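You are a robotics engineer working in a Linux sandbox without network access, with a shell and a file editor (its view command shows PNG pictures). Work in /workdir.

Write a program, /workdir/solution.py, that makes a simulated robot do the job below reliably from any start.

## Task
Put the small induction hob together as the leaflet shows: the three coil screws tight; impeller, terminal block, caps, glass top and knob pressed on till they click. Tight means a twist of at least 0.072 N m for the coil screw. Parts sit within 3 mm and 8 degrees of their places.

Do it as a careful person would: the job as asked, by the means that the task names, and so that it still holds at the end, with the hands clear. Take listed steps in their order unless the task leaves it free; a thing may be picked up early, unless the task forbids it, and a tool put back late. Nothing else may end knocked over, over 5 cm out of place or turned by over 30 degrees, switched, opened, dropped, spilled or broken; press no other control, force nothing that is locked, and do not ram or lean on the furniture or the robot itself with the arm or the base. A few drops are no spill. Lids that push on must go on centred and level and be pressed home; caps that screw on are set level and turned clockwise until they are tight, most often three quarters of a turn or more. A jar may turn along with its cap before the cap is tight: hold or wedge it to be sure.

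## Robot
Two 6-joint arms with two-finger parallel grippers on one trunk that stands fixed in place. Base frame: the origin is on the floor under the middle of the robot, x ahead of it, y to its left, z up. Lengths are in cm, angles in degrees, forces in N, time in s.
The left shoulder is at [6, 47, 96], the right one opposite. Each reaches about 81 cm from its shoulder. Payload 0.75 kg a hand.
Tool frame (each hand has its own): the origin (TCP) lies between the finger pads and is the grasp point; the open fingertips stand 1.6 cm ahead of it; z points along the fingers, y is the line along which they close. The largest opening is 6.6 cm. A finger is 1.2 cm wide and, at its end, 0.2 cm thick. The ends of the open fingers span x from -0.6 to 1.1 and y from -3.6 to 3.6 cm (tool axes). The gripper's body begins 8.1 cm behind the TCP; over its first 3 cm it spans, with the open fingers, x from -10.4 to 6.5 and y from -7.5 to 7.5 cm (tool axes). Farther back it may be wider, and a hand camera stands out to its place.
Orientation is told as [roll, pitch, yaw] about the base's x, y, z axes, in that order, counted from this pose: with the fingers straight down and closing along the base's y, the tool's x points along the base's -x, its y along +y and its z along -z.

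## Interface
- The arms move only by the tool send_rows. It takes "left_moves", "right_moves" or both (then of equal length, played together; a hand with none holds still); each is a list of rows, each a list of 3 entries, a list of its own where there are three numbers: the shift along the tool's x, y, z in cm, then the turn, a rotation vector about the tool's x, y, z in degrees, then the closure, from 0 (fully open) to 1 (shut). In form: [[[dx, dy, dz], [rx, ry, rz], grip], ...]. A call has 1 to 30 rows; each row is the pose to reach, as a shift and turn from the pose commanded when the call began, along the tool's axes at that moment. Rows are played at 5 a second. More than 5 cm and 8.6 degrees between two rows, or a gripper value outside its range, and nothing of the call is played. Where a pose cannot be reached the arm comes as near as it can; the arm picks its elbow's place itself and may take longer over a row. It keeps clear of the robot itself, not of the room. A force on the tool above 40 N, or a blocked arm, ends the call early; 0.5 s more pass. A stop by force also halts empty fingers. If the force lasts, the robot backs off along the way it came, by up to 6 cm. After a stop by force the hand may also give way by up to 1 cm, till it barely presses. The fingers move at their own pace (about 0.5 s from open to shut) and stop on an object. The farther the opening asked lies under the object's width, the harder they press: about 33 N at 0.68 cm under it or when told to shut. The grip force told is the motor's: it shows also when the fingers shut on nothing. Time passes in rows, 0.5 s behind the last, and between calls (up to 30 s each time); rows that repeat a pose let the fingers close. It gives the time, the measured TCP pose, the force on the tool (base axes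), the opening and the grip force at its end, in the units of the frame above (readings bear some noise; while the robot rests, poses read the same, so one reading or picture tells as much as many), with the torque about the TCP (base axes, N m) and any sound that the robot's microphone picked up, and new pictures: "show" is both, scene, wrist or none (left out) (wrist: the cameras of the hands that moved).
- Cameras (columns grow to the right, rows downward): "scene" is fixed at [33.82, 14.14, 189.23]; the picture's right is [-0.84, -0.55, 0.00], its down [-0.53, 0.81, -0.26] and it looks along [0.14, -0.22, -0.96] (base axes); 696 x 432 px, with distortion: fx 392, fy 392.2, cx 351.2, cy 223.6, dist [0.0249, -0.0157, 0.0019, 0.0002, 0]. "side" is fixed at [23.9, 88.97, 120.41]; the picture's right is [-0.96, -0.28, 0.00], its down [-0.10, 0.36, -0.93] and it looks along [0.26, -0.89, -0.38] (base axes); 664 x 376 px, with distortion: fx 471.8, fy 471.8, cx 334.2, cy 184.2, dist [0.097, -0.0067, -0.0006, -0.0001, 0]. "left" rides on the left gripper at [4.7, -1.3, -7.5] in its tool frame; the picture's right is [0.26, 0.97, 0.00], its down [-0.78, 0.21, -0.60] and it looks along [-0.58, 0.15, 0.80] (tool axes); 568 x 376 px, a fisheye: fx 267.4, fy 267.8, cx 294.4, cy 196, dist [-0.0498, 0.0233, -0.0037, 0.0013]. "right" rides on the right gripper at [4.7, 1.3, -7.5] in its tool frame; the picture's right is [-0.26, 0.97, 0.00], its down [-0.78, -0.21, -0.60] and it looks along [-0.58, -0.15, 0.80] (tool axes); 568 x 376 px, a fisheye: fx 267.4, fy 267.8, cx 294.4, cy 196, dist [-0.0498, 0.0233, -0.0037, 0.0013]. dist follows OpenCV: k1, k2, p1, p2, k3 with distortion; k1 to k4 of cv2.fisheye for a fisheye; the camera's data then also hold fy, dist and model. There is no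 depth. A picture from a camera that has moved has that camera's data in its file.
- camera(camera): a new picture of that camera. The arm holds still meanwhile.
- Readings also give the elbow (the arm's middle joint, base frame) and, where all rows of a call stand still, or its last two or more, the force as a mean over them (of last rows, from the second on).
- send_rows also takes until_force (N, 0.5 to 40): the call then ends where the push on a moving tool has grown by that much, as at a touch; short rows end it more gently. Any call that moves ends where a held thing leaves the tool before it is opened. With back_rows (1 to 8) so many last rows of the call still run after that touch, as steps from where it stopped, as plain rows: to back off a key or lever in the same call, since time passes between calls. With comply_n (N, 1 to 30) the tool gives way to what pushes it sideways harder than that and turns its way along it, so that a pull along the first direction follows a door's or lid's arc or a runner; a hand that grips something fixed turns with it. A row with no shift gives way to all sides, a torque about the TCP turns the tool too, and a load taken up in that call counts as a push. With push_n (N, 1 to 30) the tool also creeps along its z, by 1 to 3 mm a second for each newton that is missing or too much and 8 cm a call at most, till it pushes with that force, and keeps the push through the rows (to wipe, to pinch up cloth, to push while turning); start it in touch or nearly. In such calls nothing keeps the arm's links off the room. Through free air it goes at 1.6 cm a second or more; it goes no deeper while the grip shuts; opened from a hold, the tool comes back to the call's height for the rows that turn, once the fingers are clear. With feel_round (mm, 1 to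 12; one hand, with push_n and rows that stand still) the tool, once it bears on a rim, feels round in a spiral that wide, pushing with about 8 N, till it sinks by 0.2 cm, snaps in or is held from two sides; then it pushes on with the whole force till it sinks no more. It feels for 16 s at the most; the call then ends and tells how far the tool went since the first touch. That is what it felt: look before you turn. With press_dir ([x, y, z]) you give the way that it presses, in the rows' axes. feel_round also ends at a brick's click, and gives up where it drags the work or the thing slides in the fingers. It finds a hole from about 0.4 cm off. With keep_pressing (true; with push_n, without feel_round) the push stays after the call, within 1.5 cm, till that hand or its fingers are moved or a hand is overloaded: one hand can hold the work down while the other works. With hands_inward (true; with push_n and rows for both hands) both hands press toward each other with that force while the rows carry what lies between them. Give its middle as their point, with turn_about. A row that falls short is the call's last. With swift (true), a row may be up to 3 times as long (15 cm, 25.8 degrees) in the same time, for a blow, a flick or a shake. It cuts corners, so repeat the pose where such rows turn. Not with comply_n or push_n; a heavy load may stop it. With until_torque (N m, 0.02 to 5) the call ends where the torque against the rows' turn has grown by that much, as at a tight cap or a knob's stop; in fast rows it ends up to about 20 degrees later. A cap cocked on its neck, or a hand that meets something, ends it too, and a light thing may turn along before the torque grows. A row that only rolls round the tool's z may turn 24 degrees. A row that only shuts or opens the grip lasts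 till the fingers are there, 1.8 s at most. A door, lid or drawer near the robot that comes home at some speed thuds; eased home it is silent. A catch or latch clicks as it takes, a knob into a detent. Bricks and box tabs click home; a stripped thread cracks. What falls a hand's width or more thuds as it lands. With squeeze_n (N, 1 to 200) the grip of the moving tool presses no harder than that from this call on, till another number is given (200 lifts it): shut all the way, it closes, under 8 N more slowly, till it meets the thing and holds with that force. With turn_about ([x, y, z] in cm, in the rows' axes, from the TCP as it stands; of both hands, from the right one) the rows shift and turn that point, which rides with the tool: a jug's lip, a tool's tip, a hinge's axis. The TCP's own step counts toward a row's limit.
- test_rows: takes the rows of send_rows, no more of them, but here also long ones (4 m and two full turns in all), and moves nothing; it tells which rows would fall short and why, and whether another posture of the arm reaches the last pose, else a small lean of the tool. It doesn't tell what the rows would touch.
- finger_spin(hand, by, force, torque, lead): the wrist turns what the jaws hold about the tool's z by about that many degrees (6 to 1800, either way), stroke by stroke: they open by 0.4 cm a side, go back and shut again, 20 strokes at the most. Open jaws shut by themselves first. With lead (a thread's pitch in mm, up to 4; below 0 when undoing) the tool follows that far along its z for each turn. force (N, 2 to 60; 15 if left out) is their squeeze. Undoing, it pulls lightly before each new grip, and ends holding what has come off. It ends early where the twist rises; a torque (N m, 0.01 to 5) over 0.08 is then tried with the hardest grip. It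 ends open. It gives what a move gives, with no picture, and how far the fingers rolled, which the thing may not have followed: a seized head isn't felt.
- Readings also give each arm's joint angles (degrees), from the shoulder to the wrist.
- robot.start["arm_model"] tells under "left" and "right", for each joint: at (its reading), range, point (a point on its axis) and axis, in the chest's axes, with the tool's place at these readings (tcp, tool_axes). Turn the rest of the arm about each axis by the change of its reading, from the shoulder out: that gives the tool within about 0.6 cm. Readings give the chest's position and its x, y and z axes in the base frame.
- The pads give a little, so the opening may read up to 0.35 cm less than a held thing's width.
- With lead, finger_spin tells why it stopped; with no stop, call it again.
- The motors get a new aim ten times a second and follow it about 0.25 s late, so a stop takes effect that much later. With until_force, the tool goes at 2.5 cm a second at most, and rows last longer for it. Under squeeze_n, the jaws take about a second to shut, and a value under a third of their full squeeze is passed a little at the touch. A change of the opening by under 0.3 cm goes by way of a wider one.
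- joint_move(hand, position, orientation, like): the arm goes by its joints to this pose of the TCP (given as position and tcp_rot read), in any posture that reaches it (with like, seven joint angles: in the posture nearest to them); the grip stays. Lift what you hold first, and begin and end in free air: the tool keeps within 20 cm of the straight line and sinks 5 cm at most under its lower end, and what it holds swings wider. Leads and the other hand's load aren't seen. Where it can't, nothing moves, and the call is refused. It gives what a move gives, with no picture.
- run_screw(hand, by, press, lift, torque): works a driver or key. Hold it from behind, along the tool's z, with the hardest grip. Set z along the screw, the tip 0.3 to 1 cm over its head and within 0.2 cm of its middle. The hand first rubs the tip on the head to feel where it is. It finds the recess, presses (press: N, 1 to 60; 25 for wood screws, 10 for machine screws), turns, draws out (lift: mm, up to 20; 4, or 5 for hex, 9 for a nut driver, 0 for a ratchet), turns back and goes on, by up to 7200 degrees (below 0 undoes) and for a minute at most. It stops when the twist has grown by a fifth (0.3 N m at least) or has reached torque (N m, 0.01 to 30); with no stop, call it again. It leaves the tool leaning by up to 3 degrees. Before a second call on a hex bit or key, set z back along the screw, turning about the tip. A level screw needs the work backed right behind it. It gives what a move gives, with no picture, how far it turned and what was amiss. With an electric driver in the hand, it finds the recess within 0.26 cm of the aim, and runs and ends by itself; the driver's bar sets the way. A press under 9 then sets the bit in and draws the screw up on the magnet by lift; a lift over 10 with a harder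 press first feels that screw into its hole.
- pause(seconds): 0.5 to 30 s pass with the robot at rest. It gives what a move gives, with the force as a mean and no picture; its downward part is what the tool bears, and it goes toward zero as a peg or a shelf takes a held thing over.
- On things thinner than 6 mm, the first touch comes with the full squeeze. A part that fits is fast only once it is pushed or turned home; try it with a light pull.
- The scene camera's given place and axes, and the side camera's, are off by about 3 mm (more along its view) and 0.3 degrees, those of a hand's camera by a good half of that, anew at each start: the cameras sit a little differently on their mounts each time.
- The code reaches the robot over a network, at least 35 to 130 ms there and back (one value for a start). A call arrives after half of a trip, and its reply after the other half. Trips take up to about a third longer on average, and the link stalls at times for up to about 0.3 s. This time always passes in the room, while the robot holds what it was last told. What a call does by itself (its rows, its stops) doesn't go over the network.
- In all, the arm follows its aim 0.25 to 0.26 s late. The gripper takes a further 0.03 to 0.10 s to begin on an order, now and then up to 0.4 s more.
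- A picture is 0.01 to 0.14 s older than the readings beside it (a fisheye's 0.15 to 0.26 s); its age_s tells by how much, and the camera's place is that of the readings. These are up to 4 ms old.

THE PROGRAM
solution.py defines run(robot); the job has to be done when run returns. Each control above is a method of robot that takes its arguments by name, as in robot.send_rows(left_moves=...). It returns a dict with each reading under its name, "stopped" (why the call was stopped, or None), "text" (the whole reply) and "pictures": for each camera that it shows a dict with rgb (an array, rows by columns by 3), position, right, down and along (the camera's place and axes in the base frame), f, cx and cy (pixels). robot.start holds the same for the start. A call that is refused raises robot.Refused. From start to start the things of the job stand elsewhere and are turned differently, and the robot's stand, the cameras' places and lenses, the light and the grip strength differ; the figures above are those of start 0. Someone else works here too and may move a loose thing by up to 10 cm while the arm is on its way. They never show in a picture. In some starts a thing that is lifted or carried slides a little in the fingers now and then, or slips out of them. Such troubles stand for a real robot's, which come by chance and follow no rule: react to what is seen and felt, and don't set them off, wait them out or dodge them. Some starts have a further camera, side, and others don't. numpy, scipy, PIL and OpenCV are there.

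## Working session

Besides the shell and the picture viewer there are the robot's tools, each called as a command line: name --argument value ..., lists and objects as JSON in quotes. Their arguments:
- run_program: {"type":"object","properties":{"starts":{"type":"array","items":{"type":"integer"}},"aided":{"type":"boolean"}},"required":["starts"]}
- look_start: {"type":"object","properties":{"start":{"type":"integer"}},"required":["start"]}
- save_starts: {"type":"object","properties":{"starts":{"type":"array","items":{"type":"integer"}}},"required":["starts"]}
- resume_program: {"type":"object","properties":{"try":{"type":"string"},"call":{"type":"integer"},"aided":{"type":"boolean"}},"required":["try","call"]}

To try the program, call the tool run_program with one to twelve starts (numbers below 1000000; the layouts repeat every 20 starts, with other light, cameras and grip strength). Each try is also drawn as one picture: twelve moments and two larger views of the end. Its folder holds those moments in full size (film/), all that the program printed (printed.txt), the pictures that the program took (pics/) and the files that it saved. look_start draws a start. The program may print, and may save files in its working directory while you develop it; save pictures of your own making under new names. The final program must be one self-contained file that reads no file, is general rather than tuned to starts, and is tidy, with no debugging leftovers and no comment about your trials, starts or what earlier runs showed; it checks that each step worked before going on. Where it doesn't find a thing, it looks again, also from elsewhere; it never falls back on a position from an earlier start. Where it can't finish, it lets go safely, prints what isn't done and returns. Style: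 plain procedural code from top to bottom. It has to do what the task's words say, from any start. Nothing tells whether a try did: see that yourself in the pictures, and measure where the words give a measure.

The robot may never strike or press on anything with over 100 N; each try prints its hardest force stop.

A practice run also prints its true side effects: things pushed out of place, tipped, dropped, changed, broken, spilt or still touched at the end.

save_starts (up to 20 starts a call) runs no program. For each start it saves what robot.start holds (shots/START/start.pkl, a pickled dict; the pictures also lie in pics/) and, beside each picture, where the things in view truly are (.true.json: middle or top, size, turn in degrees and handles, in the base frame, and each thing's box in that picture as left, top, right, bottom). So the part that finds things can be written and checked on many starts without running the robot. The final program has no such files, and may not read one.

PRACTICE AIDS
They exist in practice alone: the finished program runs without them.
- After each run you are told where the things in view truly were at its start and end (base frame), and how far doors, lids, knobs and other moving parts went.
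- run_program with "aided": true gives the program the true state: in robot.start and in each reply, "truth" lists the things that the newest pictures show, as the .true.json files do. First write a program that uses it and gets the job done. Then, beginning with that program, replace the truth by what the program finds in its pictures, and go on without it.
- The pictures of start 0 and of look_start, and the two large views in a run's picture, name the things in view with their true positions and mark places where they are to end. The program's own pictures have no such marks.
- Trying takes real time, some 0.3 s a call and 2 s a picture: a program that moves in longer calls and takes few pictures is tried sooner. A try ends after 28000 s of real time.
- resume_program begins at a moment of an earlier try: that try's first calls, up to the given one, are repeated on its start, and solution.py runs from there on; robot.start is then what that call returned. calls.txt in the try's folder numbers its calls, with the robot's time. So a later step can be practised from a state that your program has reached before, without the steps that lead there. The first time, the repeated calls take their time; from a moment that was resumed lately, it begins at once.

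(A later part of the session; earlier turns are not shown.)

```bash
cd /workdir && cat src/g_slide.py src/h_fit.py
```

```text
# ----------------------------------------------------------------------------
# Getting about, and sliding the base and the glass over the board
# ----------------------------------------------------------------------------

def aloft(arm, pose):
    """The pose, raised so that the hand and what it holds are clear of everything on the board."""
    lowest = tip_of(pose)[2] if arm.held is None else min(tip_of(pose)[2], (pose @ arm.held)[2, 3] + 1)
    return shift(z=max(level() + 11.5 - lowest, 0)) @ pose


def travel(goals):
    """Take one hand or both up, across and down to their goals; a hand without a goal first gets out of the way."""
    for hand, arm in arms.items():
        if hand not in goals and norm(miss(arm, rest_pose(arm))) > 3:
            go_through({hand: [aloft(arm, aimed(arm)), rest_pose(arm)]}, 4)
    if goals:
        go_through({hand: [aloft(arms[hand], aimed(arms[hand])), aloft(arms[hand], goal), goal] for hand, goal in goals.items()})


def on_board(pose):
    return shift(*pose[:2, 3], level()) @ turn(z=yaw_of(pose))


def is_near(pose, goal, distance):
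    return norm((goal - pose)[:2, 3]) < distance and abs(wrap(yaw_of(goal) - yaw_of(pose))) < 4.3 * distance


def track(poses):
    """Closely spaced poses on the board that lead through the given ones."""
    path = [on_board(poses[0])]
    for start, goal in zip(poses, poses[1:]):
        way, angle = (goal - start)[:2, 3], wrap(yaw_of(goal) - yaw_of(start))
        count = int(round(max(norm(way) / 0.8, abs(angle) / 3)))
        path += [on_board(shift(*way * i / count) @ start @ turn(z=angle * i / count)) for i in range(1, count + 1)]


def wall_holds():
    """Tool poses in the base's frame that pinch the top of its wall."""
    holds = []
    for side in range(4):
        depth, half = (WALL.y, WALL.x) if side % 2 else (WALL.x, WALL.y)
        for along, facing, lean, cant in itertools.product(np.linspace(2.1 - half, half - 2.1, 11), (90, -90), (0, 15, 30, 40), (0, 12, -12, 20, -20)):
            holds.append(turn(z=90 * side) @ shift(depth, along, WALL.top - 0.5) @ turn(y=cant) @ hand_at((0, 0, -0.45), facing, lean))
    return np.array(holds)


def stroke_costs(arm, holds, path, gap):
    """For each hold (rows), the worst strain from the path's start up to each of its poses (columns)."""
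    costs = strain(arm, path @ holds[:, None]) + (np.array([tilt_of(hold @ DOWN) for hold in holds])[:, None] / 25) ** 2
    usable = np.flatnonzero(costs[:, 0] < np.inf)
    costs[usable[clearance(path[0] @ holds[usable], gap, bench.things + bench.rests) < 0.1]] = np.inf
    return np.maximum.accumulate(costs, axis=1)


def plan_stroke(path):
    """Holds for both hands that take the base far along a path with little strain, if possible to where it stands firm,
    and the number of poses that they cover."""
    holds = wall_holds()
    costs = [stroke_costs(arm, holds, path, 1.8) for arm in arms.values()]
    left, right = (np.argsort(cost[:, 0])[:600] for cost in costs)
    bodies, tips = (holds @ (-2, 0, -10, 1))[:, :3], tip_of(holds)
    apart = cdist(tips[left], tips[right])
    spans = np.where((cdist(bodies[left], bodies[right]) > 22) & (apart > 15), 40 / (apart + 1), np.inf)
    gains = 0.5 * np.arange(len(path)) + np.r_[30 * stands_firm(path[:-1]) * (np.arange(len(path) - 1) > 2), 36]
    strokes = []
    for end in range(1, len(path)):
        pairs = costs[0][left, end, None] + costs[1][right, end] + spans
        strokes.append((pairs.min() - gains[end], *np.unravel_index(pairs.argmin(), pairs.shape), end + 1))
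    cost, i, j, count = min(strokes)
    if cost == np.inf:
        raise Setback("there is no hold on the base")
    return {"left": holds[left[i]], "right": holds[right[j]]}, count


def sliding_loads(tips, start, goal, friction):
    """Forces at one or two fingertips that slide a thing on four feet from one pose toward another."""
    feet = polar(16, np.arange(45, 360, 90)).T @ np.eye(2, 3)
    pulls = carry(goal, feet) - carry(start, feet)
    pulls *= friction / 4 / (norm(pulls, axis=1, keepdims=True) + 1e-9)
    moment = np.cross(carry(start, feet) - tips.mean(0), pulls).sum(0) * (0, 0, 1)
    levers = tips - tips.mean(0)
    return pulls.sum(0) / len(tips) + np.cross(moment, levers) / ((levers ** 2).sum() + 1e-9)


def felt_pose(holds):
    """Where the hands have the thing that they hold."""
    poses = [arms[hand].pose @ inv(hold) for hand, hold in holds.items()]
    tips, points = tip_of(np.array([arms[hand].pose for hand in holds])), tip_of(np.array(list(holds.values())))
    yaw = bearing(tips[1] - tips[0]) - bearing(points[1] - points[0]) if len(holds) > 1 else yaw_of(poses[0])
    return shift(*tips.mean(0)) @ turn(z=yaw) @ shift(*-points.mean(0))


def take_hold(thing, holds, opening, width):
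    """Look where a large thing stands and grip it; gives the holds as they came out."""
    hands = [arms[hand] for hand in holds]
    for arm in hands:
        arm.grip = closure(opening)
    travel({hand: shift(z=4) @ thing.pose @ hold for hand, hold in holds.items()})
    confirm(thing, [look(arm) for arm in hands])
    go_through({hand: [thing.pose @ hold @ shift(z=-2.8)] for hand, hold in holds.items()})
    for arm in hands:
        learn_lead(arm)
    go_through({hand: [thing.pose @ hold @ shift(z=z) for z in (-2.6, 0)] for hand, hold in holds.items()}, 0.8)
    for arm in hands:
        goal = aimed(arm)
        if miss(arm, goal)[2] > 0.3:
            learn_lead(arm)
            creep(arm, goal)
        if miss(arm, goal)[2] > 0.55:
            raise Setback(f"the fingers landed on the {thing.name}")
    set_gap(hands, 0)
    if max(abs(arm.gap - width) for arm in hands) > 0.3 + 0.03 * width:
        raise Setback(f"the fingers missed the {thing.name}")
    return {arm.name: inv(on_board(thing.pose)) @ arm.pose for arm in hands}


def let_go(hands, opening):
    """Stop pushing, open the fingers where they are, and lift them clear."""
    relax(hands)
    set_gap(hands, opening)
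    for arm in hands:
        arm.held, arm.load = None, np.zeros(3)
        creep(arm, shift(z=0.8) @ aimed(arm))
    go_through({arm.name: [shift(z=2.7) @ aimed(arm)] for arm in hands}, 1.2)


def slide(thing, holds, path, friction):
    """Slide a held thing along a path, pulling and twisting the harder the more it trails."""
    hands = [arms[hand] for hand in holds]
    extra, twist = np.zeros((len(hands), 3)), 0.0
    for poses in np.array_split(path[1:], np.ceil((len(path) - 1) / 3)):
        loads = sliding_loads(tip_of(np.array([arm.pose for arm in hands])), thing.pose, poses[-1], friction) + extra
        for arm, load in zip(hands, loads):
            arm.load = np.r_[load[:2], -2.5 * (thing is bench.base)]
        follow({hand: poses @ shift(*tip_of(hold)) @ turn(z=twist) @ shift(*-tip_of(hold)) @ hold for hand, hold in holds.items()})
        thing.pose = on_board(felt_pose(holds))
        lags = -np.array([miss(arm, aimed(arm)) for arm in hands])
        note("slide", six_of(thing.pose)[[0, 1, 5]], six_of(poses[-1])[[0, 1, 5]], lags.ravel(), loads[:, :2].ravel(), twist)
        if norm(lags, axis=1).max() > 3.5:
            raise Setback(f"the {thing.name} does not slide")
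        extra = np.clip(extra + lags, -5, 5)
        if len(hands) == 1:
            twist = np.clip(twist + 0.6 * wrap(yaw_of(poses[-1]) - yaw_of(thing.pose)), -8, 8)


def base_path(start, goal):
    """Straight to the goal or, to turn, by way of the turning place, with the feet kept on the board where there is room."""
    if abs(wrap(yaw_of(goal) - yaw_of(start))) < 8:
        return track([start, goal])
    middle = turning_place()
    path = track([start, *[shift(*middle) @ turn(z=yaw_of(pose)) for pose in (start, goal)], goal])
    inward = max((polar(0.25, angle) for angle in range(0, 360, 10)), key=lambda way: inside_board(middle + (*way, 0)))
    room = np.cumprod([room_for(BASE_PLAN, shift(*inward * i) @ path, lying_about()) > 1 for i in range(1, 10)], axis=0).sum(0)
    room[[0, -1]] = 0
    numbers = np.arange(len(path))
    return np.array([shift(*inward * (room + abs(numbers - i)).min()) @ path[i] for i in numbers])


def move_base(station):
    """Bring the base to a station, stroke by stroke."""
    base = bench.base
    for _ in range(12):
        if is_near(base.pose, station, 0.7):
            return
        path = base_path(base.pose, station)
        holds, count = plan_stroke(path)
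        slide(base, take_hold(base, holds, 1.8, 0.5), path[:count], 8.5)
        let_go(arms.values(), 1.8)
    raise Setback("the base does not get to its station")


def handle_holds(sides=(1, -1)):
    """Tool poses in the glass's frame that span a handle."""
    return np.array([hand_at((HANDLE_X, side * 13.3 + np.sign(facing) * 0.9 * np.tan(np.radians(lean)), 0.85), facing, lean)
                     for side in sides for facing in (90, -90) for lean in range(0, 40, 5)])


def move_glass(goal, will_do):
    """Slide the glass toward a place on the board by one of its handles, till it has a pose that will do."""
    glass, holds = bench.glass, handle_holds()
    for _ in range(5):
        if will_do(on_board(glass.pose)):
            return
        path = np.array([*track([glass.pose, goal]), *[on_board(goal)] * 4])
        costs = np.array([stroke_costs(arm, holds, path, 6.3) for arm in arms.values()])
        count = (costs < np.inf).any((0, 1)).sum()
        if count < 2:
            break
        hand, i = np.unravel_index(costs[..., count - 1].argmin(), costs.shape[:2])
        arm = list(arms.values())[hand]
        slide(glass, take_hold(glass, {arm.name: holds[i]}, 6.3, 4.95), path[:count], 2)
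        let_go([arm], 6.3)
    raise Setback("the glass does not get to its place")


def put_glass_aside():
    """Slide the glass to its end of the board, as far as the board bears it well."""
    side = np.sign((inv(bench.board.pose) @ bench.glass.pose)[1, 3])
    yaw = 180 * round(yaw_of(inv(bench.board.pose) @ bench.glass.pose) / 180)
    goals = bench.board.pose @ pose_grid(np.arange(-3.5, 3.6, 0.5), side * np.arange(28, 38.6, 0.5), [yaw])
    room = room_for(GLASS[:3], goals, [thing for thing in lying_about() if thing is not bench.glass])
    goal = goals[(10 * np.minimum(room, 1) + 0.2 * np.minimum(room, 4) - inside_board(goals[:, :3, 3])).argmax()]
    move_glass(goal, lambda pose: is_near(pose, goal, 1.2))


def confirm(thing, views, doubt=0.3):
    """Correct a thing's pose by close pictures."""
    before = thing.pose
    thing.pose = on_board(thing.pose)
    support = refit(thing, views, (doubt, doubt, 0.06, 0.12, 0.12, 4 * doubt), bench.things)
    note("confirm", thing.name, round(support, 2), six_of(inv(on_board(before)) @ thing.pose))
    if support < 0.35:
        raise Setback(f"the {thing.name} is not where it was")


# ----------------------------------------------------------------------------
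# Picking parts up and setting them in
# ----------------------------------------------------------------------------

# Where a seat may truly lie, beside the place that the pictures give.
SPOTS = 0.05 * np.array(list(itertools.product(range(-7, 8), repeat=2)))


def refit_part(part, views, spread):
    before = part.pose
    support = refit(part, views, np.multiply(spread, (1, 1, 1, 1, 1, bool(KINDS[part.name].period) + 1e-4)), bench.things + bench.rests)
    note("refit", part.name, round(support, 2), six_of(inv(before) @ part.pose))
    return support


def stood_up(pose, point):
    """A pose, turned upright about one of its points."""
    return shift(*carry(pose, point)) @ turn(z=yaw_of(pose)) @ inv(shift(*point))


def pick_up(part, arm, grip, hold):
    """Look closely where a part is, grip it, a little higher if the jaws meet its rest, and lift it;
    a round one that leans is first drawn upright in a loose grip."""
    leaning = not KINDS[part.name].period and tilt_of(part.pose)

    def gripping_pose():
        return (stood_up(part.pose, grip.tip) if leaning else part.pose) @ hold

    arm.grip = closure(grip.opening)
    travel({arm.name: shift(z=3.5) @ gripping_pose()})
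    if refit_part(part, [look(arm)], FLAT) < 0.4:
        raise Setback(f"the {part.name} is not where it was")
    goal = gripping_pose()
    learn_lead(arm)
    go(arm, shift(z=2) @ goal, 1.5)
    for heights in (1.5, 0.9, 0.4, 0), (0.4, 0), (0.4, 0):
        home_in(arm, goal, heights)
        note("at grasp", miss(arm, goal), arm.force)
        if norm(miss(arm, goal)) > 0.35:
            raise Setback(f"the fingers landed on the {part.name}")
        set_gap([arm], 0, 6)
        note("soft", arm.gap, arm.grip_force)
        if arm.gap < grip.width + 0.4:
            break
        set_gap([arm], grip.opening)
        goal = shift(z=0.1) @ goal
    if leaning > 10:
        goal = stood_up(part.pose, (0, 0, 0)) @ hold
        home_in(arm, goal, (0,))
    set_gap([arm], 0)
    note("closed", miss(arm, goal), arm.gap)
    if abs(arm.gap - grip.width) > 0.15:
        raise Setback(f"the fingers missed the {part.name}")
    arm.held = shift(*-(miss(arm, goal) @ goal[:3, :3]) * (1, 0, 1)) @ inv(hold)
    arm.aim = arm.q
    creep(arm, shift(z=0.8) @ arm.pose)
    go(arm, shift(z=3) @ goal, 0.7)


def see_in_hand(arm, part):
    """Correct a held part's pose, as it can shift and swing between the pads; gives the view with the part masked."""
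    view, pivot = look(arm), shift(*FINGERTIP - (0, 0, 0.4))
    loose = KINDS[part.name].period > 0

    def fit(slip, sink, sway, swing, handicap):
        def arrange(numbers):
            part.pose = view.tool.pose @ pivot @ nudge(numbers) @ turn(y=swing) @ inv(pivot) @ arm.held

        arrange(np.zeros(6))
        adjust([sighting(view, part, bench.things)], arrange, (slip, 0.03, sink, 0.3 + loose, sway, 0.01 + 2 * loose))
        return support_of([sighting(view, part, bench.things)]) - handicap, part.pose

    if part.name == "screw":
        fits = [fit(0.12, 0.08, 4, swing, abs(swing) / 250) for swing in range(-20, 21, 10)]
    else:
        fits = [fit(0.15, 0.08, 1 + 3 * loose, 0, 0), fit(0.5, 0.4, 6, 0, 0.12)]
    support, part.pose = max(fits, key=lambda fit: fit[0])
    note("in hand", round(support, 2), six_of(inv(view.tool.pose @ pivot) @ part.pose @ inv(arm.held) @ pivot), np.array([fit[0] for fit in fits]))
    arm.held = inv(view.tool.pose) @ part.pose
    if support < 0.25:
        raise Setback(f"the {part.name} is not seen in the hand")
    return blank_out([view], [part])[0]


def press(arm, catches):
    """Press down harder and harder till more than so many catches hold."""
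    for force in (8, 13, 18, 23):
        if link.catches <= catches:
            arm.load = np.array([0, 0, -force])
            follow({arm.name: [shift(z=min(miss(arm, aimed(arm))[2], 0) - 0.04) @ aimed(arm)] * 2})
            note("press", force, tip_of(arm.pose), arm.force, link.catches - catches)
    arm.load = np.zeros(3)


def press_on(point):
    """Press with shut fingers on a point of the hob, if a hand gets there."""
    base, catches = bench.base, link.catches
    yaws, leans = np.transpose(list(itertools.product(ALL_ROUND, LEANS)))
    holds = np.array([grasp(point, yaw, lean) for yaw, lean in zip(yaws, leans)])
    clear = clearance(shift(z=0.2) @ base.pose @ holds, 0, bench.things) > 0
    costs = {hand: np.where(clear, strain(arm, base.pose @ holds) + (leans / 18) ** 2, np.inf) for hand, arm in arms.items()}
    hand = min(costs, key=lambda hand: costs[hand].min())
    if costs[hand].min() < np.inf:
        arm, hold = arms[hand], holds[costs[hand].argmin()]
        arm.grip = 1.0
        travel({hand: shift(z=3) @ base.pose @ hold})
        confirm(base, [look(arm)])
        home_in(arm, base.pose @ hold, (2.2, 1.4, 0.8))
        lower(arm, base.pose @ hold)
        press(arm, catches)
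        let_go([arm], 0)


def mend_catches():
    """Press the caps home again if a catch has been heard to pop."""
    for name, place, _ in STEPS:
        if name == "cap" and link.catches < bench.catches:
            press_on(np.add(place, (0, 0, 1.2)))
    if link.catches < bench.catches:
        raise Setback("a catch has come undone")


def jiggle(arm):
    """Shake the wrist a little while the hand bears down, so that its part drops the last bit."""
    wrist, arm.load = arm.pose @ shift(z=-HAND), np.array([0, 0, -4])
    sways = [(*polar(0.3, angle), 1.5 * np.sin(np.radians(angle * 2 / 3))) for angle in range(0, 1080, 70)]
    follow({arm.name: [wrist @ turn(*sway) @ shift(z=HAND) for sway in [*sways, (0, 0, 0)]]})
    arm.load = np.zeros(3)


def seating_pose(arm, place):
    """The tool's pose that has the held part at a place, leaning about its foot as far as the arm's reach demands."""
    goal, foot = place @ inv(arm.held), shift(*place[:3, 3])
    x, y = np.degrees((within_reach(arm, goal) - goal)[:2, 3] / HAND)
    return foot @ turn(-y, x) @ inv(foot) @ goal


def hover_over(arm, part, seat):
    """Bring a held part close over its seat, looking at both on the way; gives the tool's pose that seats it."""
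    base = bench.base
    views = [see_in_hand(arm, part)]
    confirm(base, views, 0.15)
    learn_lead(arm)
    go(arm, shift(z=2.1) @ seating_pose(arm, base.pose @ seat), 1.5)
    confirm(base, [*views, see_in_hand(arm, part)], 0.15)
    mark()
    goal = seating_pose(arm, base.pose @ seat)
    askew = np.radians(tilt_of(inv(base.pose) @ goal @ arm.held)) * radius_of(part.shape)
    note("room", clearance(goal[None], arm.gap, [base]), strain(arm, goal), askew)
    if askew > 0.15 or clearance(goal[None], arm.gap, [base])[0] < -0.2 or tip_of(inv(arm.held))[2] < -0.1:
        raise Setback(f"the {part.name} has slid in the fingers")
    return goal


def likeliest(tried):
    """Where a seat most likely lies, given the spots at which the part has not gone in."""
    odds = np.exp(-0.5 * (norm(SPOTS, axis=1) / 0.12) ** 2)
    for spot in tried:
        odds *= 1 - 0.7 * np.exp(-0.5 * (norm(SPOTS - spot, axis=1) / 0.09) ** 2)
    return SPOTS[odds.argmax()]


def set_in(arm, part, seat, how):
    """Lower a held part till it sits, trying next to each spot where it does not, and press it home if it is one that clicks."""
    catches, tried = link.catches, []
    travel({arm.name: shift(z=4) @ bench.base.pose @ seat @ inv(arm.held)})
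    for _ in range(4):
        goal, heights = hover_over(arm, part, seat), (1.8, 1.4)
        for _ in range(3):
            aim = shift(*likeliest(tried)) @ goal
            home_in(arm, aim, heights)
            height = lower(arm, aim)
            if height < 0.42 and how == "click":
                press(arm, catches)
                note("seated", miss(arm, goal))
                if link.catches > catches:
                    return
            elif height < 0.42:
                jiggle(arm)
                note("seated", miss(arm, goal))
                if not KINDS[part.name].period or miss(arm, goal)[2] < 0.16 + 0.02 * len(tried):
                    return
            tried.append(miss(arm, goal)[:2])
            heights = (height + 0.7, height + 0.35)
        go(arm, shift(z=3.5) @ goal, 1)
    raise Setback(f"the {part.name} does not go in")


def sits_right(arm, part, seat, tolerance):
    """Look whether a part that has been let go sits in its place, and how it lies if it does not."""
    view = look(arm)
    part.pose = bench.base.pose @ seat
    confirm(bench.base, [view], 0.15)
    place = part.pose = bench.base.pose @ seat
    fits = [(refit_part(part, [view], (0.1, 0.1, 0.15, 2, 2, 2)) + 0.1, part.pose)]
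    if fits[0][0] < 0.65:
        for tilt in [(0, 0), *[polar(lean, angle) for lean in (15, 32) for angle in range(0, 360, 30)]]:
            part.pose = place @ shift(z=0.4) @ turn(*tilt)
            fits.append((refit(part, [view], (0.04, 0.04, 0.15, 6, 6, 1), bench.things), part.pose))
    support, part.pose = max(fits, key=lambda fit: fit[0])
    mark()
    error = six_of(inv(place) @ part.pose)
    note("sits", support, error)
    if support < 0.5:
        raise Setback(f"the {part.name} is not seen in its place")
    askew = np.radians(norm(error[3:5])) * radius_of(part.shape)
    return norm(error[:3]) < tolerance and norm(error[3:]) < 8 and askew < 1.4 * tolerance


def set_down(arm, place):
    """Stand what the hand holds at a place."""
    goal = place @ inv(arm.held)
    travel({arm.name: shift(z=2) @ goal})
    home_in(arm, goal, (1.6, 1.2))
    lower(arm, goal)


def fit_part(name, place, how):
    part, seat = next_of(name, bench.things), shift(*place)
    ways = ways_to_fit(part, seat, bench.base.shape, bench.things + bench.rests)
    costs = [way.cost + strain(way.arm, bench.base.pose @ seat @ way.put) for way in ways]
    if min(costs, default=np.inf) == np.inf:
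        raise Setback(f"there is no way to get the {name} to its seat")
    way = ways[np.argmin(costs)]
    arm = way.arm
    note("----", name, arm.name, round(tilt_of(way.take @ DOWN)), min(costs))
    source, hold, catches = part.pose @ way.take @ inv(way.put), way.take, link.catches
    for tolerance in (0.2, 0.22, 0.25, 0.3):
        pick_up(part, arm, way.grip, hold)
        arm.held = arm.held @ hold @ inv(way.put)
        try:
            set_in(arm, part, seat, how)
        except Setback:
            if arm.gap > way.grip.width / 2:
                set_down(arm, source)
            part.pose = source
            raise
        let_go([arm], way.grip.opening)
        part.pose, hold = bench.base.pose @ seat, way.put
        if link.catches > catches if how == "click" else sits_right(arm, part, seat, tolerance):
            build_in(part, place, how)
            return
        note("DOUBT")
    raise Setback(f"the {name} does not sit right")


def build_in(part, place, how):
    """From now on the part counts as a piece of the base."""
    bench.things = [thing for thing in bench.things if thing is not part]
    bench.base.shape = bench.base.shape + moved(part.shape, *place)
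    bench.catches += how == "click"
```

```bash
cd /workdir && cat src/i_screws.py src/j_glass.py src/k_run.py; cat dev/spy.py dev/x9.py dev/x11.py dev/lib.py dev/show.py
```

```text
# ----------------------------------------------------------------------------
# The screwdriver
# ----------------------------------------------------------------------------

# The driver in the tool's frame as it is picked up: aslant, with the handle's widest place between the pads.
PICKED = shift(z=0.6) @ turn(y=138) @ turn(z=90) @ shift(z=-BELLY)

# N m: where a screw begins to bite, and where it is surely tight.
SNUG, TIGHT = 0.06, 0.14

# How far the wrist rolls to either side.
STROKE = 150


def swung(held, angle):
    """The held driver, swung between the pads about its widest place."""
    pivot = shift(*carry(held, (0, 0, BELLY)))
    return pivot @ turn(y=angle) @ inv(pivot) @ held


def see_driver(arm):
    """Correct the driver's pose in the hand; gives the view with the driver masked."""
    view = look(arm)
    drivers = [thing_at(moved(UPRIGHT_DRIVER, 0, 0, -BELLY), view.tool.pose @ swung(arm.held, angle) @ shift(z=BELLY))
               for angle in range(-16, 17, 4)]
    supports = [refit(driver, [view], (0.05, 0.25, 0.3, 2, 1, 1)) for driver in drivers]
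    driver = drivers[np.argmax(supports)]
    arm.held = inv(view.tool.pose) @ driver.pose @ shift(z=-BELLY)
    note("driver", round(max(supports), 2), arm.held[:3, 3], carry(arm.held, (0, 0, BELLY)), arm.gap)
    mark()
    if max(supports) < 0.4:
        raise Setback("the screwdriver is not seen in the hand")
    return blank_out([view], [driver])[0]


def see_lying(arm):
    """Correct the driver's place on the board by a close picture."""
    travel({arm.name: bench.driver.pose @ hand_at((0, 0, 6), -90, -15)})
    lying = thing_at(UPRIGHT_DRIVER, bench.driver.pose @ LYING)
    support = refit(lying, [look(arm)], (0.5, 0.08, 0.5, 0.7, 4, 0.5))
    note("lying", support, six_of(inv(bench.driver.pose) @ lying.pose @ inv(LYING)))
    if support < 0.6:
        raise Setback("the screwdriver is not where it was")
    bench.driver.pose = shift(z=bench.driver.pose[2, 3] - level()) @ on_board(lying.pose @ inv(LYING))


def beside_board(pose):
    """The place on the table beyond the board's nearer end."""
    local = inv(bench.board.pose) @ pose
    local[1:3, 3] = np.sign(local[1, 3]) * (BOARD[0].hy + 9), BOARD[0].z0
    return bench.board.pose @ local


def take_driver(arm):
    """Pick the lying driver up by its handle, aslant."""
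    arm.grip = closure(4.8)
    see_lying(arm)
    goal = bench.driver.pose @ LYING @ inv(PICKED)
    go_through({arm.name: [shift(z=z) @ goal for z in (4.5, 3)]})
    home_in(arm, goal, (2.4, 1.6, 0.7, 0))
    set_gap([arm], 0)
    if abs(arm.gap - 3.35) > 0.3:
        raise Setback("the fingers missed the screwdriver")
    arm.held = PICKED
    go(arm, shift(z=7) @ goal, 1.5)


def straightening(held, count):
    """Holds through which the driver swings till its tip is on the wrist's axis."""
    belly = carry(held, (0, 0, BELLY))
    angle = -np.degrees(np.arcsin(belly[0] / BELLY)) - bearing((held[:3, 3] - belly)[::-2])
    return [swung(held, part) for part in np.linspace(0, angle, count)]


def straighten_driver(arm):
    """Stand the held driver on its tip and, with a loose grip, swing the hand upright over it."""
    spot = bench.driver.pose @ shift(y=-1)
    for _ in range(4):
        go(arm, shift(z=1.5) @ spot @ inv(arm.held))
        lower(arm, spot @ inv(arm.held))
        standing = shift(*working_point(arm, arm.pose)) @ turn(z=yaw_of(spot))
        holds = straightening(arm.held, 16)
        set_gap([arm], 0, 12)
        arm.load, arm.held = np.array([0, 0, -6]), holds[-1]
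        follow({arm.name: [standing @ inv(hold) for hold in holds]})
        for _ in range(2):
            note("swing", miss(arm, standing @ inv(arm.held)), arm.force)
            follow({arm.name: [shift(*-miss(arm, standing @ inv(arm.held))[:2]) @ aimed(arm)]})
        note("swing", miss(arm, standing @ inv(arm.held)), arm.force)
        relax([arm])
        set_gap([arm], 0)
        arm.load = np.zeros(3)
        go(arm, shift(z=1.5) @ aimed(arm), 0.6)
        see_driver(arm)
        if abs(arm.held[0, 3]) < 0.4:
            return
    raise Setback("the screwdriver does not come straight")


def move_driver(arm, place):
    """Carry the lying driver to another place."""
    take_driver(arm)
    goal = place @ LYING @ inv(arm.held)
    go_through({arm.name: [shift(z=z) @ goal for z in (5, 1.5)]})
    lower(arm, goal)
    bench.driver.pose = place
    let_go([arm], 4.8)
    see_lying(arm)


def lay_driver_down(arm, place):
    """Set the upright driver's tip down at a place, and lower the handle so that it swings flat."""
    bench.driver.pose = place
    last = bench.driver.pose @ LYING @ inv(PICKED) @ shift(*carry(PICKED - arm.held, (0, 0, BELLY)))
    arc = [bench.driver.pose @ shift(0, *polar(BELLY, rise) - polar(BELLY, 10)) @ inv(bench.driver.pose) @ last for rise in np.linspace(50, 12, 14)]
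    travel({arm.name: shift(z=2) @ arc[0]})
    go(arm, arc[0], 0.5)
    follow({arm.name: arc})
    let_go([arm], 4.8)
    see_lying(arm)


def drive_screw(arm, place):
    """Run a screw down with quick strokes of the wrist till it bites, then with slow ones till it is tight."""
    head = np.add(place, (0, 0, 1.6))

    def pose_at(height):
        point = carry(bench.base.pose, head)
        axis = turn(z=bearing(point - arm.shoulder)) @ turn(y=-driving_lean(arm, point))
        return shift(z=height) @ shift(*point) @ axis @ turn(z=STROKE) @ DOWN @ shift(*-arm.held[:3, 3])

    travel({arm.name: pose_at(2.5)})
    snug = tight = False
    for _ in range(18):
        go(arm, pose_at(1.2), 1)
        confirm(bench.base, [see_driver(arm)], 0.15)
        mark()
        if tight:
            return
        tip = arm.held[:3, 3]
        if norm(tip[:2]) > 1.1 or tip[2] < BELLY - 0.9:
            raise Setback("the screwdriver has shifted in the hand")
        home_in(arm, pose_at(0), (0.8, 0.5))
        touch = head[2] + lower(arm, pose_at(0))
        note("touch", round(touch, 2), miss(arm, pose_at(0)), arm.force)
        if touch < place[2] + 0.45:
            raise Setback("there is no screw under the screwdriver")
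        head[2] = np.clip(touch, head[2] - 0.25, head[2] + 0.1)
        if snug:
            stopped = roll(arm, 130, 4.5, tip, until_torque=TIGHT)
        else:
            stopped = roll(arm, 2 * STROKE, 15.5, tip, np.clip(tip[0], -0.5, 0.5), until_torque=SNUG, swift=True)
        depth = working_point(arm, arm.pose)[2] - carry(bench.base.pose, place)[2]
        note("rolled", snug, stopped, arm.q[5], np.r_[miss(arm, pose_at(0))[:2], depth + 3.1], arm.force)
        tight = snug and stopped and 0.45 < depth < 1.3
        snug = stopped
        go(arm, shift(z=2.2) @ arm.pose, 0.8)
        roll(arm, -STROKE - arm.q[5])
    raise Setback("a screw does not get tight")


def tighten(place):
    """Take the driver, tighten one screw, and lay the driver down again."""
    arm = nearest_arm(bench.driver)
    take_driver(arm)
    try:
        straighten_driver(arm)
        drive_screw(arm, place)
    finally:
        if arm.gap > 2:
            lay_driver_down(arm, bench.driver_home)


# ----------------------------------------------------------------------------
# The glass top, which takes both hands
# ----------------------------------------------------------------------------

GLASS_SEAT = shift(z=4.2)
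KNOB_HOLE = (STRIP_X, SHAFT_Y, 2.55)

# Both hands lean in from outside, for only so do they reach the far handle.
CARRYING = {hand: hand_at((HANDLE_X, side * 12.7, 1.15), -side * 90, 40) for hand, side in (("left", 1), ("right", -1))}


def carrying_strain(poses):
    return sum(strain(arms[hand], poses @ hold) for hand, hold in CARRYING.items())


def closing_station():
    """Where the base stands best for both hands to set the glass on it, with room for the glass beside it."""
    others = [thing for thing in lying_about() if thing is not bench.glass]
    stations = on_board(bench.board.pose) @ pose_grid(np.arange(-5, 6, 0.5), np.arange(-10, 3, 0.5), range(-10, 11, 2))
    astray = np.maximum(norm((stations - bench.home)[:, :2, 3], axis=1) - 3.5, 0)
    costs = carrying_strain(stations @ GLASS_SEAT) + 0.6 * stations[:, 1, 3] + np.minimum(2 * astray, 2)
    costs[~stands_firm(stations) | (room_for(BASE_PLAN, stations, others) < 0.6)] = np.inf
    if costs.min() == np.inf:
        raise Setback("there is no room to close the hob")
    return stations[costs.argmin()]


def lifting_costs(places, margin):
    """How awkward it is to take the glass up from each of these places, with a margin to the base."""
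    base = thing_at([block(0, 0, 14.5 + margin, 12 + margin, 0, 5.1), drum(*KNOB_HOLE[:2], 0.5 + margin, 0, 8)], bench.base.pose)
    others = [base, *[thing for thing in lying_about() if thing is not bench.glass]]
    costs = carrying_strain(places)
    costs[(inside_board(places[:, :3, 3]) < 6 + margin) | (room_for(GLASS[:3], places, others) < 0.4)] = np.inf
    for hold in CARRYING.values():
        left = np.flatnonzero(costs < np.inf)
        costs[left[clearance(places[left] @ hold, 6.3, others) < 0]] = np.inf
    return costs


def bring_glass_near():
    """Slide the glass to where both hands reach it beside the base."""
    places = on_board(bench.base.pose) @ pose_grid(range(-16, 0), range(26, 36), range(-50, 1, 3))
    costs = lifting_costs(places, 1.0)
    if costs.min() == np.inf:
        raise Setback("there is no room to take the glass up")
    note("glass place", six_of(places[costs.argmin()]), costs.min())
    move_glass(places[costs.argmin()], lambda pose: lifting_costs(pose[None], 0.1)[0] < costs.min() + 2)


def let_glass_down(holds, seat, heights):
    """Lower the carried glass through heights over its seat, steering the hole for the knob, till something bears it;
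    gives where the hole is then, beside its place."""
    correction = np.zeros(3)
    for height in heights:
        follow({hand: [shift(*correction) @ shift(z=height) @ seat @ hold] for hand, hold in holds.items()})
        error = carry(felt_pose(holds) - seat, KNOB_HOLE)
        note("down", round(height, 2), error, *[arm.force for arm in arms.values()])
        if error[2] > height + 0.35 and max(arm.force[2] for arm in arms.values()) > 3:
            break
        if height > 0.7 and norm(error[:2]) > (0.07 if height > 1.5 else 0.12):
            correction[:2] = np.clip(correction - 0.45 * error, -0.5, 0.5)[:2]
    return error


def see_over_base(holds):
    """The holds, corrected by how both cameras see the carried glass over the base."""
    base, glass, felt = bench.base, bench.glass, felt_pose(holds)
    views = [look(arm) for arm in arms.values()]
    cameras = [view.pose for view in views]

    def arrange(numbers):
        glass.pose = felt @ nudge(numbers[:6])
        for view, camera, error in zip(views, cameras, numbers[6:].reshape(2, 6)):
            view.pose = camera @ nudge(error)

    arrange(np.zeros(18))
    sightings = [sighting(view, thing, (base, glass)) for view in views for thing in (base, glass)]
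    numbers = adjust(sightings, arrange, [0.2] * 3 + [0.6] * 3 + [0.12, 0.12, 0.12, 0.3, 0.3, 0.3] * 2)
    note("over base", *[round(support_of([entry]), 2) for entry in sightings], numbers)
    mark()
    if support_of(sightings) < 0.35:
        raise Setback("the glass top is not seen over the base")
    return {hand: inv(glass.pose) @ arm.pose for hand, arm in arms.items()}


def carry_glass(holds, start, goal):
    """Take the glass up from over one pose and across to over another, clear of the hob."""
    for arm in arms.values():
        arm.load = np.array([0, 0, 3.0])
    path = shift(z=10) @ track([start, goal])
    go_through({hand: [path[0] @ hold] for hand, hold in holds.items()}, 1)
    follow({hand: path @ hold for hand, hold in holds.items()})


def set_glass_on(holds):
    """Lower the carried glass onto the base, trying next to each spot where it does not go on."""
    seat, tried = on_board(bench.base.pose) @ GLASS_SEAT, []
    while len(tried) < 8 and link.catches >= bench.catches:
        for height in (4.5, 3.6):
            go_through({hand: [shift(z=height) @ seat @ hold] for hand, hold in holds.items()}, 0.5)
            holds = see_over_base(holds)
            for arm in arms.values():
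                learn_lead(arm)
        spot = 1.5 * likeliest(tried)
        error = let_glass_down(holds, shift(*spot) @ seat, np.arange(3.3, -0.8, -0.25))
        if error[2] < 0.45 and link.catches >= bench.catches:
            return
        tried.append((spot + error[:2]) / 1.5)
        go_through({hand: [shift(z=2.5) @ arm.pose] for hand, arm in arms.items()}, 0.4)
    raise Setback("the glass top does not go on")


def fit_glass():
    base, glass, hands = bench.base, bench.glass, list(arms.values())
    mend_catches()
    move_base(closing_station())
    bring_glass_near()
    for arm in hands:
        arm.grip = closure(6.3)
    travel({hand: shift(z=4) @ base.pose @ GLASS_SEAT @ hold for hand, hold in CARRYING.items()})
    confirm(base, [look(arm) for arm in hands])
    mark()
    keep("before")
    holds = take_hold(glass, CARRYING, 6.3, 4.95)
    source = on_board(glass.pose)
    carry_glass(holds, source, base.pose)
    try:
        set_glass_on(holds)
    except Setback:
        carry_glass(holds, base.pose, source)
        go_through({hand: [shift(z=1.5) @ source @ hold] for hand, hold in holds.items()}, 1)
        let_glass_down(holds, source, np.arange(1.2, -0.8, -0.25))
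        glass.pose = source
        raise
    let_go(hands, 6.3)
    build_in(glass, GLASS_SEAT[:3, 3], "click")


def press_glass_home():
    for x, y in (0, 0), (0, 9), (0, -9), (-8, 0):
        if link.catches < bench.catches:
            press_on(carry(GLASS_SEAT, (x, y, GLASS[0].z1)))
    if link.catches < bench.catches:
        raise Setback("the glass top does not click")


# ----------------------------------------------------------------------------
# The whole job
# ----------------------------------------------------------------------------

def do_step(number):
    """Bring the base to where one of the steps inside it can be done, and do that step."""
    name, place, how = STEPS[number]
    mend_catches()
    if number not in bench.stations:
        bench.stations = dict(enumerate(plan_stations(STEPS[number:]), number))
        note("stations", *[six_of(station)[[0, 1, 5]].round() for station in bench.stations.values()])
    move_base(bench.stations[number])
    if how == "drive":
        tighten(place)
    else:
        fit_part(name, place, how)


def lay_driver_aside():
    move_driver(nearest_arm(bench.driver), beside_board(bench.driver_home))


def put_driver_back():
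    move_driver(nearest_arm(bench.driver), bench.driver_home)


def withdraw():
    """Open the fingers and take both hands clear of everything."""
    for arm in arms.values():
        let_go([arm], arm.gap + 0.9)
    if bench.board:
        travel({})


def take_stock():
    """After a setback: find out anew where everything on the board is."""
    if bench.things:
        views, before = look_over(), bench.board.pose
        refit(bench.board, views, (0.5, 0.5, 0.001, 0.001, 0.001, 1), bench.things)
        note("board", six_of(inv(before) @ bench.board.pose))
        for rest in bench.rests:
            rest.pose = bench.board.pose @ inv(before) @ rest.pose
        locate_surely([thing for thing in bench.things if thing.pose[2, 3] > level() - 0.6], views)
        square_up()
        bench.stations = {}


def persevere(task, action, *arguments):
    """Try an action several times; gives whether it came off."""
    for attempt in range(5):
        try:
            if attempt:
                withdraw()
                take_stock()
            action(*arguments)
            return True
        except Exception as setback:
            print(f"Could not {task}: {setback}.")
            note("SETBACK", setback, "" if isinstance(setback, Setback) else traceback.format_exc())
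    return False


def list_tasks():
    return [
        ("find the parts", survey),
        ("slide the glass top aside", put_glass_aside),
        *[("tighten a screw" if how == "drive" else f"fit the {name}", do_step, number) for number, (name, _, how) in enumerate(STEPS)],
        ("lay the screwdriver aside", lay_driver_aside),
        ("set the glass top on", fit_glass),
        ("press the glass top home", press_glass_home),
        ("fit the knob", fit_part, "knob", (STRIP_X, SHAFT_Y, 6.9), "click"),
        ("put the screwdriver back", put_driver_back),
        ("take the hands clear", withdraw),
    ]


def run(robot):
    connect(robot)
    tasks = list_tasks()
    while tasks and persevere(*tasks[0]):
        tasks.pop(0)
    if tasks:
        persevere(*tasks.pop())
    print("Not done: " + ", ".join(task[0] for task in tasks) + "." if tasks else "The hob is put together.")
import pickle,time
np.set_printoptions(suppress=True,linewidth=200,precision=2)
LOG=[];TAG=['']
def stash(rgb,c):
    f=open('rgb.bin','ab');o=f.tell();b=cv2.imencode('.png',np.asarray(rgb,np.uint8),[cv2.IMWRITE_PNG_COMPRESSION,1])[1].tobytes();f.write(b);f.close();return (os.path.abspath('rgb.bin'),o,len(b))
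class Spy:
    def __init__(s,r): s.r=r;s.start=r.start;s.Refused=r.Refused;s.last=r.start;s.note('start',{},r.start)
    def note(s,n,kw,r):
        if 'time' in r: s.last=r
        d={k:v for k,v in {**s.last,**r}.items() if k!='pictures'};d['pictures']={c:{**p,'rgb':stash(p['rgb'],c)} for c,p in (r.get('pictures') or {}).items()};d['tag']=TAG[0];d['call']=n;d['kw']={k:v for k,v in kw.items() if 'moves' not in k}
        d['aim']={h:a.aim.copy() for h,a in arms.items() if hasattr(a,'aim')};d['cmd']={h:a.command for h,a in arms.items()};LOG.append(d)
        x=' | '.join(l for l in r['text'].split('\n') if not any(l.startswith(k) for k in ('time','left_','right_','chest','left joints allow','right joints allow','stops so far')))
        if x and n not in('camera','start'): note('>>',x[:300])
        return r
    def __getattr__(s,n): return lambda **kw:s.note(n,kw,getattr(s.r,n)(**kw))
def say(a,t=''): print(len(LOG)-1,t,'t',link.time,'tip',carry(a.pose,FINGERTIP),'miss',miss(a,aimed(a)),'F',a.force,'gap',a.gap,a.grip_force)
import os,traceback,sys,types
_m=sys.modules['kit']=types.ModuleType('kit');_m.Solid=Solid;Solid.__module__='kit'
def keep(name):
    n=len(LOG)-1+BASECALL[0];pickle.dump((n,arms,vars(bench)),open(f'state_{name}.pkl','wb'));note('STATE',name,time.strftime('%H:%M:%S'),'cpu',round(time.process_time()))
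BASECALL=[0]
def recall(path):
    _recall(path);link.catches=bench.catches
    for a in arms.values(): vars(a).setdefault("held",None)
    for t in bench.things:
        if t is not bench.base: t.shape=KINDS[t.name].shape
def _recall(path):
    n,a,b=pickle.load(open(path,'rb'));arms.update(a);vars(bench).update(b);BASECALL[0]=n
_look=look;VIEWS=[]
def look(arm=None):
    v=_look(arm);VIEWS.append(dict(i=len(LOG)-1,t=link.time,hand=arm and arm.name,errors={h:a.errors for h,a in arms.items()},mounts={h:a.mount for h,a in arms.items()},board=bench.board and bench.board.pose,things=[(t.name,t.pose) for t in bench.things],solids=bench.base and list(bench.base.shape)));return v
def note(*words): print(round(link.time), f"c{len(LOG)-1+BASECALL[0]} v{len(VIEWS) - 1}", *[' '.join(str(round(w,2) if isinstance(w,float) else w).split()) for w in words], file=open("notes.txt", "a"))
def mark(): VIEWS[-1]['after']=[(t.name,t.pose) for t in bench.things];VIEWS[-1]['held']={h:a.held for h,a in arms.items()}
def which(robot):
    if isinstance(RESUME,str): return RESUME
    def off(p):
        a=pickle.load(open(p,'rb'))[1];return sum(norm(forward(x,x.q)[:3,3]-robot.start[h+'_position']) for h,x in a.items())
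    return min(RESUME,key=off)
def run(robot):
    spy=Spy(robot);link.robot=spy
    try:
        if RESUME: recall(which(robot));take_readings(robot.start)
        else: connect(spy)
        main()
    except Setback as e: print('SETBACK',e);note(traceback.format_exc())
    finally: pickle.dump(LOG,open('log.pkl','wb'));pickle.dump(VIEWS,open('views.pkl','wb'))
RESUME=None
def main():
    for i,t in enumerate(list_tasks()):
        if not persevere(*t): return
        keep(f't{i+1}')
    print('DONE')
RESUME='/workdir/runs/059_start43/state_before.pkl'
def main():
    d=pickle.load(open('/workdir/runs/059_start43/log.pkl','rb'))[1645]
    for h,a in arms.items():
        a.command=d['cmd'][h];a.aim=d['aim'][h];a.grip=1.0;a.load=np.array([0,0,3.]);say(a)
    P={h:a.pose for h,a in arms.items()};A={h:aimed(a) for h,a in arms.items()}
    W={h:way_between(a,A[h],shift(z=10)@P[h],1) for h,a in arms.items()}
    try:
        for n in (5,6,7,9,12):
            follow({h:w[:n] for h,w in W.items()})
            for a in arms.values(): say(a,n);print('   ',a.q-a.aim,joints_for(a,a.command))
            go_through({h:[A[h]] for h in arms},.5)
    except Setback as e:
        print(n,e)
        for a in arms.values(): print(tip_of(a.pose),a.force,a.gap)
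# loads the program's sources for offline work
import sys,glob,pickle,time
sys.path.insert(0,'/workdir/dev')
from plot import save,plot
for _f in sorted(glob.glob('/workdir/src/*.py'),key=lambda f:f.replace('b_','b1')): exec(compile(open(_f).read(),_f,'exec'))
np.set_printoptions(suppress=True,linewidth=200,precision=2)
def bgr(v,gain=1.4): return (255*(np.asarray(v.lens['rgb'])[...,::-1]/255)**(1/gain)).astype(np.uint8)
def overlay(v,ss,scale=2,mask=True):
    im=cv2.resize(bgr(v),None,fx=scale,fy=scale,interpolation=cv2.INTER_CUBIC)
    if mask: cv2.drawContours(im,[c*scale for c in cv2.findContours(v.free.astype(np.uint8),cv2.RETR_LIST,1)[0]],-1,(255,255,0),1)
    for s in ss:
        if len(s[2]):
            sup=edge_offsets(*s,1.2)[2]
            for u,k in zip(project(v,carry(s[1].pose,s[2][:,:3])),sup): cv2.circle(im,tuple(((u+.5)*scale-.5).round().astype(int)),1,(0,255,0) if k>.4 else (255,0,255),-1)
    return im[::-1,::-1].copy() if v.arm else im
def load(run):
    L=pickle.load(open(glob.glob(f'/workdir/runs/{run}')[0]+'/log.pkl','rb'))
    connect(SimpleNamespace(start=L[0]));return L
def view_at(L,i):
    d=L[i];take_readings(d);c=list(d['pictures'])[0];p=d['pictures'][c]
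    if isinstance(p['rgb'],tuple): p={**p,'rgb':cv2.imdecode(np.fromfile(p['rgb'][0],np.uint8,p['rgb'][2],offset=p['rgb'][1]),1)}
    return view_of(p,arms.get(c))
TRUE=[('board',BOARD,55.77,-1.5,0),('base',BASE,59,-1.5,0),('glass',GLASS,59.2,27.5,0),('coil',COIL,64.3,-25.5,1),('module',MODULE,49.8,-23.5,1),('strip',STRIP,39.8,-1.5,1),('fan',FAN_FRAME,69.8,-41.5,0),('impeller',IMPELLER,60.3,-41.5,0),('terminal',TERMINAL,46.8,-34,0),('baffle',BAFFLE,46.8,-41.5,0),('holder',HOLDER,52.8,-43.5,0),('sensor',SENSOR,40.8,-32.5,.1),('knob',KNOB,40.8,-39,0)]+[('spring',SPRING,52.8,y,0) for y in(-34.5,-39)]+[('screw',SCREW,40.8,y,0) for y in(-17.5,-21.5,-25.5)]+[('cap',CAP,39.8,y,0) for y in(15,19.4,23.8,28.2)]
def true_things(): return [SimpleNamespace(name=n,shape=s,pose=shift(x,y,75.2+z)) for n,s,x,y,z in TRUE]
def sub(f,a,b):
    f='/workdir/src/'+f if '/' not in f else f
    s=open(f).read();assert a in s,(f,a);open(f,'w').write(s.replace(a,b))
def found(st='18'):
    L=load('016_start'+st);E,T=pickle.load(open(f'/workdir/dev/data/found{st}.pkl','rb'))
    D=shift(59,-1.5,75.2)@inv(T[1][1])
    bench.things=[thing_at(KINDS[n].shape,shift(*(D@p)[:3,3]),n) for n,p in T];bench.glass,bench.base=bench.things[:2];bench.home=bench.base.pose
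    bench.board=thing_at(BOARD,shift(55.77,-1.5,75.2));bench.rests=[thing_at(KINDS[t.name].rest,t.pose) for t in bench.things if KINDS[t.name].rest]
import types
_m=sys.modules['kit']=types.ModuleType('kit');_m.Solid=Solid;Solid.__module__='kit'
def state(run,name):
    load('016_start1');n,a,b=pickle.load(open(folder(run)+f'/state_{name}.pkl','rb'));arms.update(a);vars(bench).update(b);return n
def folder(run): return sorted(glob.glob('/workdir/runs/'+run.replace(':','_start')+'*'))[0]
def between(f,a,b,new):
    f='/workdir/src/'+f;s=open(f).read();i=s.index(a);j=s.index(b,i) if b else len(s);open(f,'w').write(s[:i]+new+s[j:])
# show.py RUN cols size zoom idx... : crops round the fingertips with the model's edges; size 0 = whole
exec(open('/workdir/dev/lib.py').read())
def recorded(run):
    global L,VW
    L=pickle.load(open(folder(run)+'/log.pkl','rb'));VW=pickle.load(open(folder(run)+'/views.pkl','rb'));load('016_start1')
def get(k,after=True):
    d=VW[k]
    for h,a in arms.items(): a.errors=d['errors'][h];a.mount=d['mounts'][h]
    v=view_at(L,d['i']);bench.board=thing_at(BOARD,d['board'])
    bench.things=[thing_at(KINDS[t[0]].shape,t[1],t[0]) for t in (d.get('after',d['things']) if after else d['things'])]
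    for t in bench.things:
        if t.name=='glass top': bench.glass=t
        if t.name=='base':
            bench.base=t
            if isinstance(d.get('solids'),list): t.shape=d['solids']
    return v
def crop(v,k,size,zoom,marks=True,at=None):
    im=overlay(v,[sighting(v,t,bench.things) for t in bench.things] if marks else [],zoom,False)
    if size:
        u=project(v,carry(v.tool.pose,(.8,0,3)) if at is None else at);u=(np.array(v.image.shape[1::-1])-1-u)*zoom
        im=cv2.getRectSubPix(im,(int(size*zoom),int(size*zoom*.8)),tuple(u))
    cv2.putText(im,str(k),(5,22),0,.7,(0,255,255),2);return im
if __name__=='__main__' and len(sys.argv)>4 and 'show' in sys.argv[0]:
    recorded(sys.argv[1]);ims=[]
    for a in sys.argv[5:]:
        k=int(a.strip('n'));ims.append(crop(get(k),k,int(sys.argv[3]),int(sys.argv[4]),'n' not in a))
    save(ims,int(sys.argv[2]))
def cal026():
    recorded('026');V=[get(k) for k in range(len(VW))];E,B,P=pickle.load(open('/workdir/dev/data/cal026.pkl','rb'))
    set_errors(np.r_[E['left'],E['right']],V);bench.board.pose=B
    for t,p in zip(bench.things,P): t.pose=p
    for v in V: mask_view(v)
    return V
```

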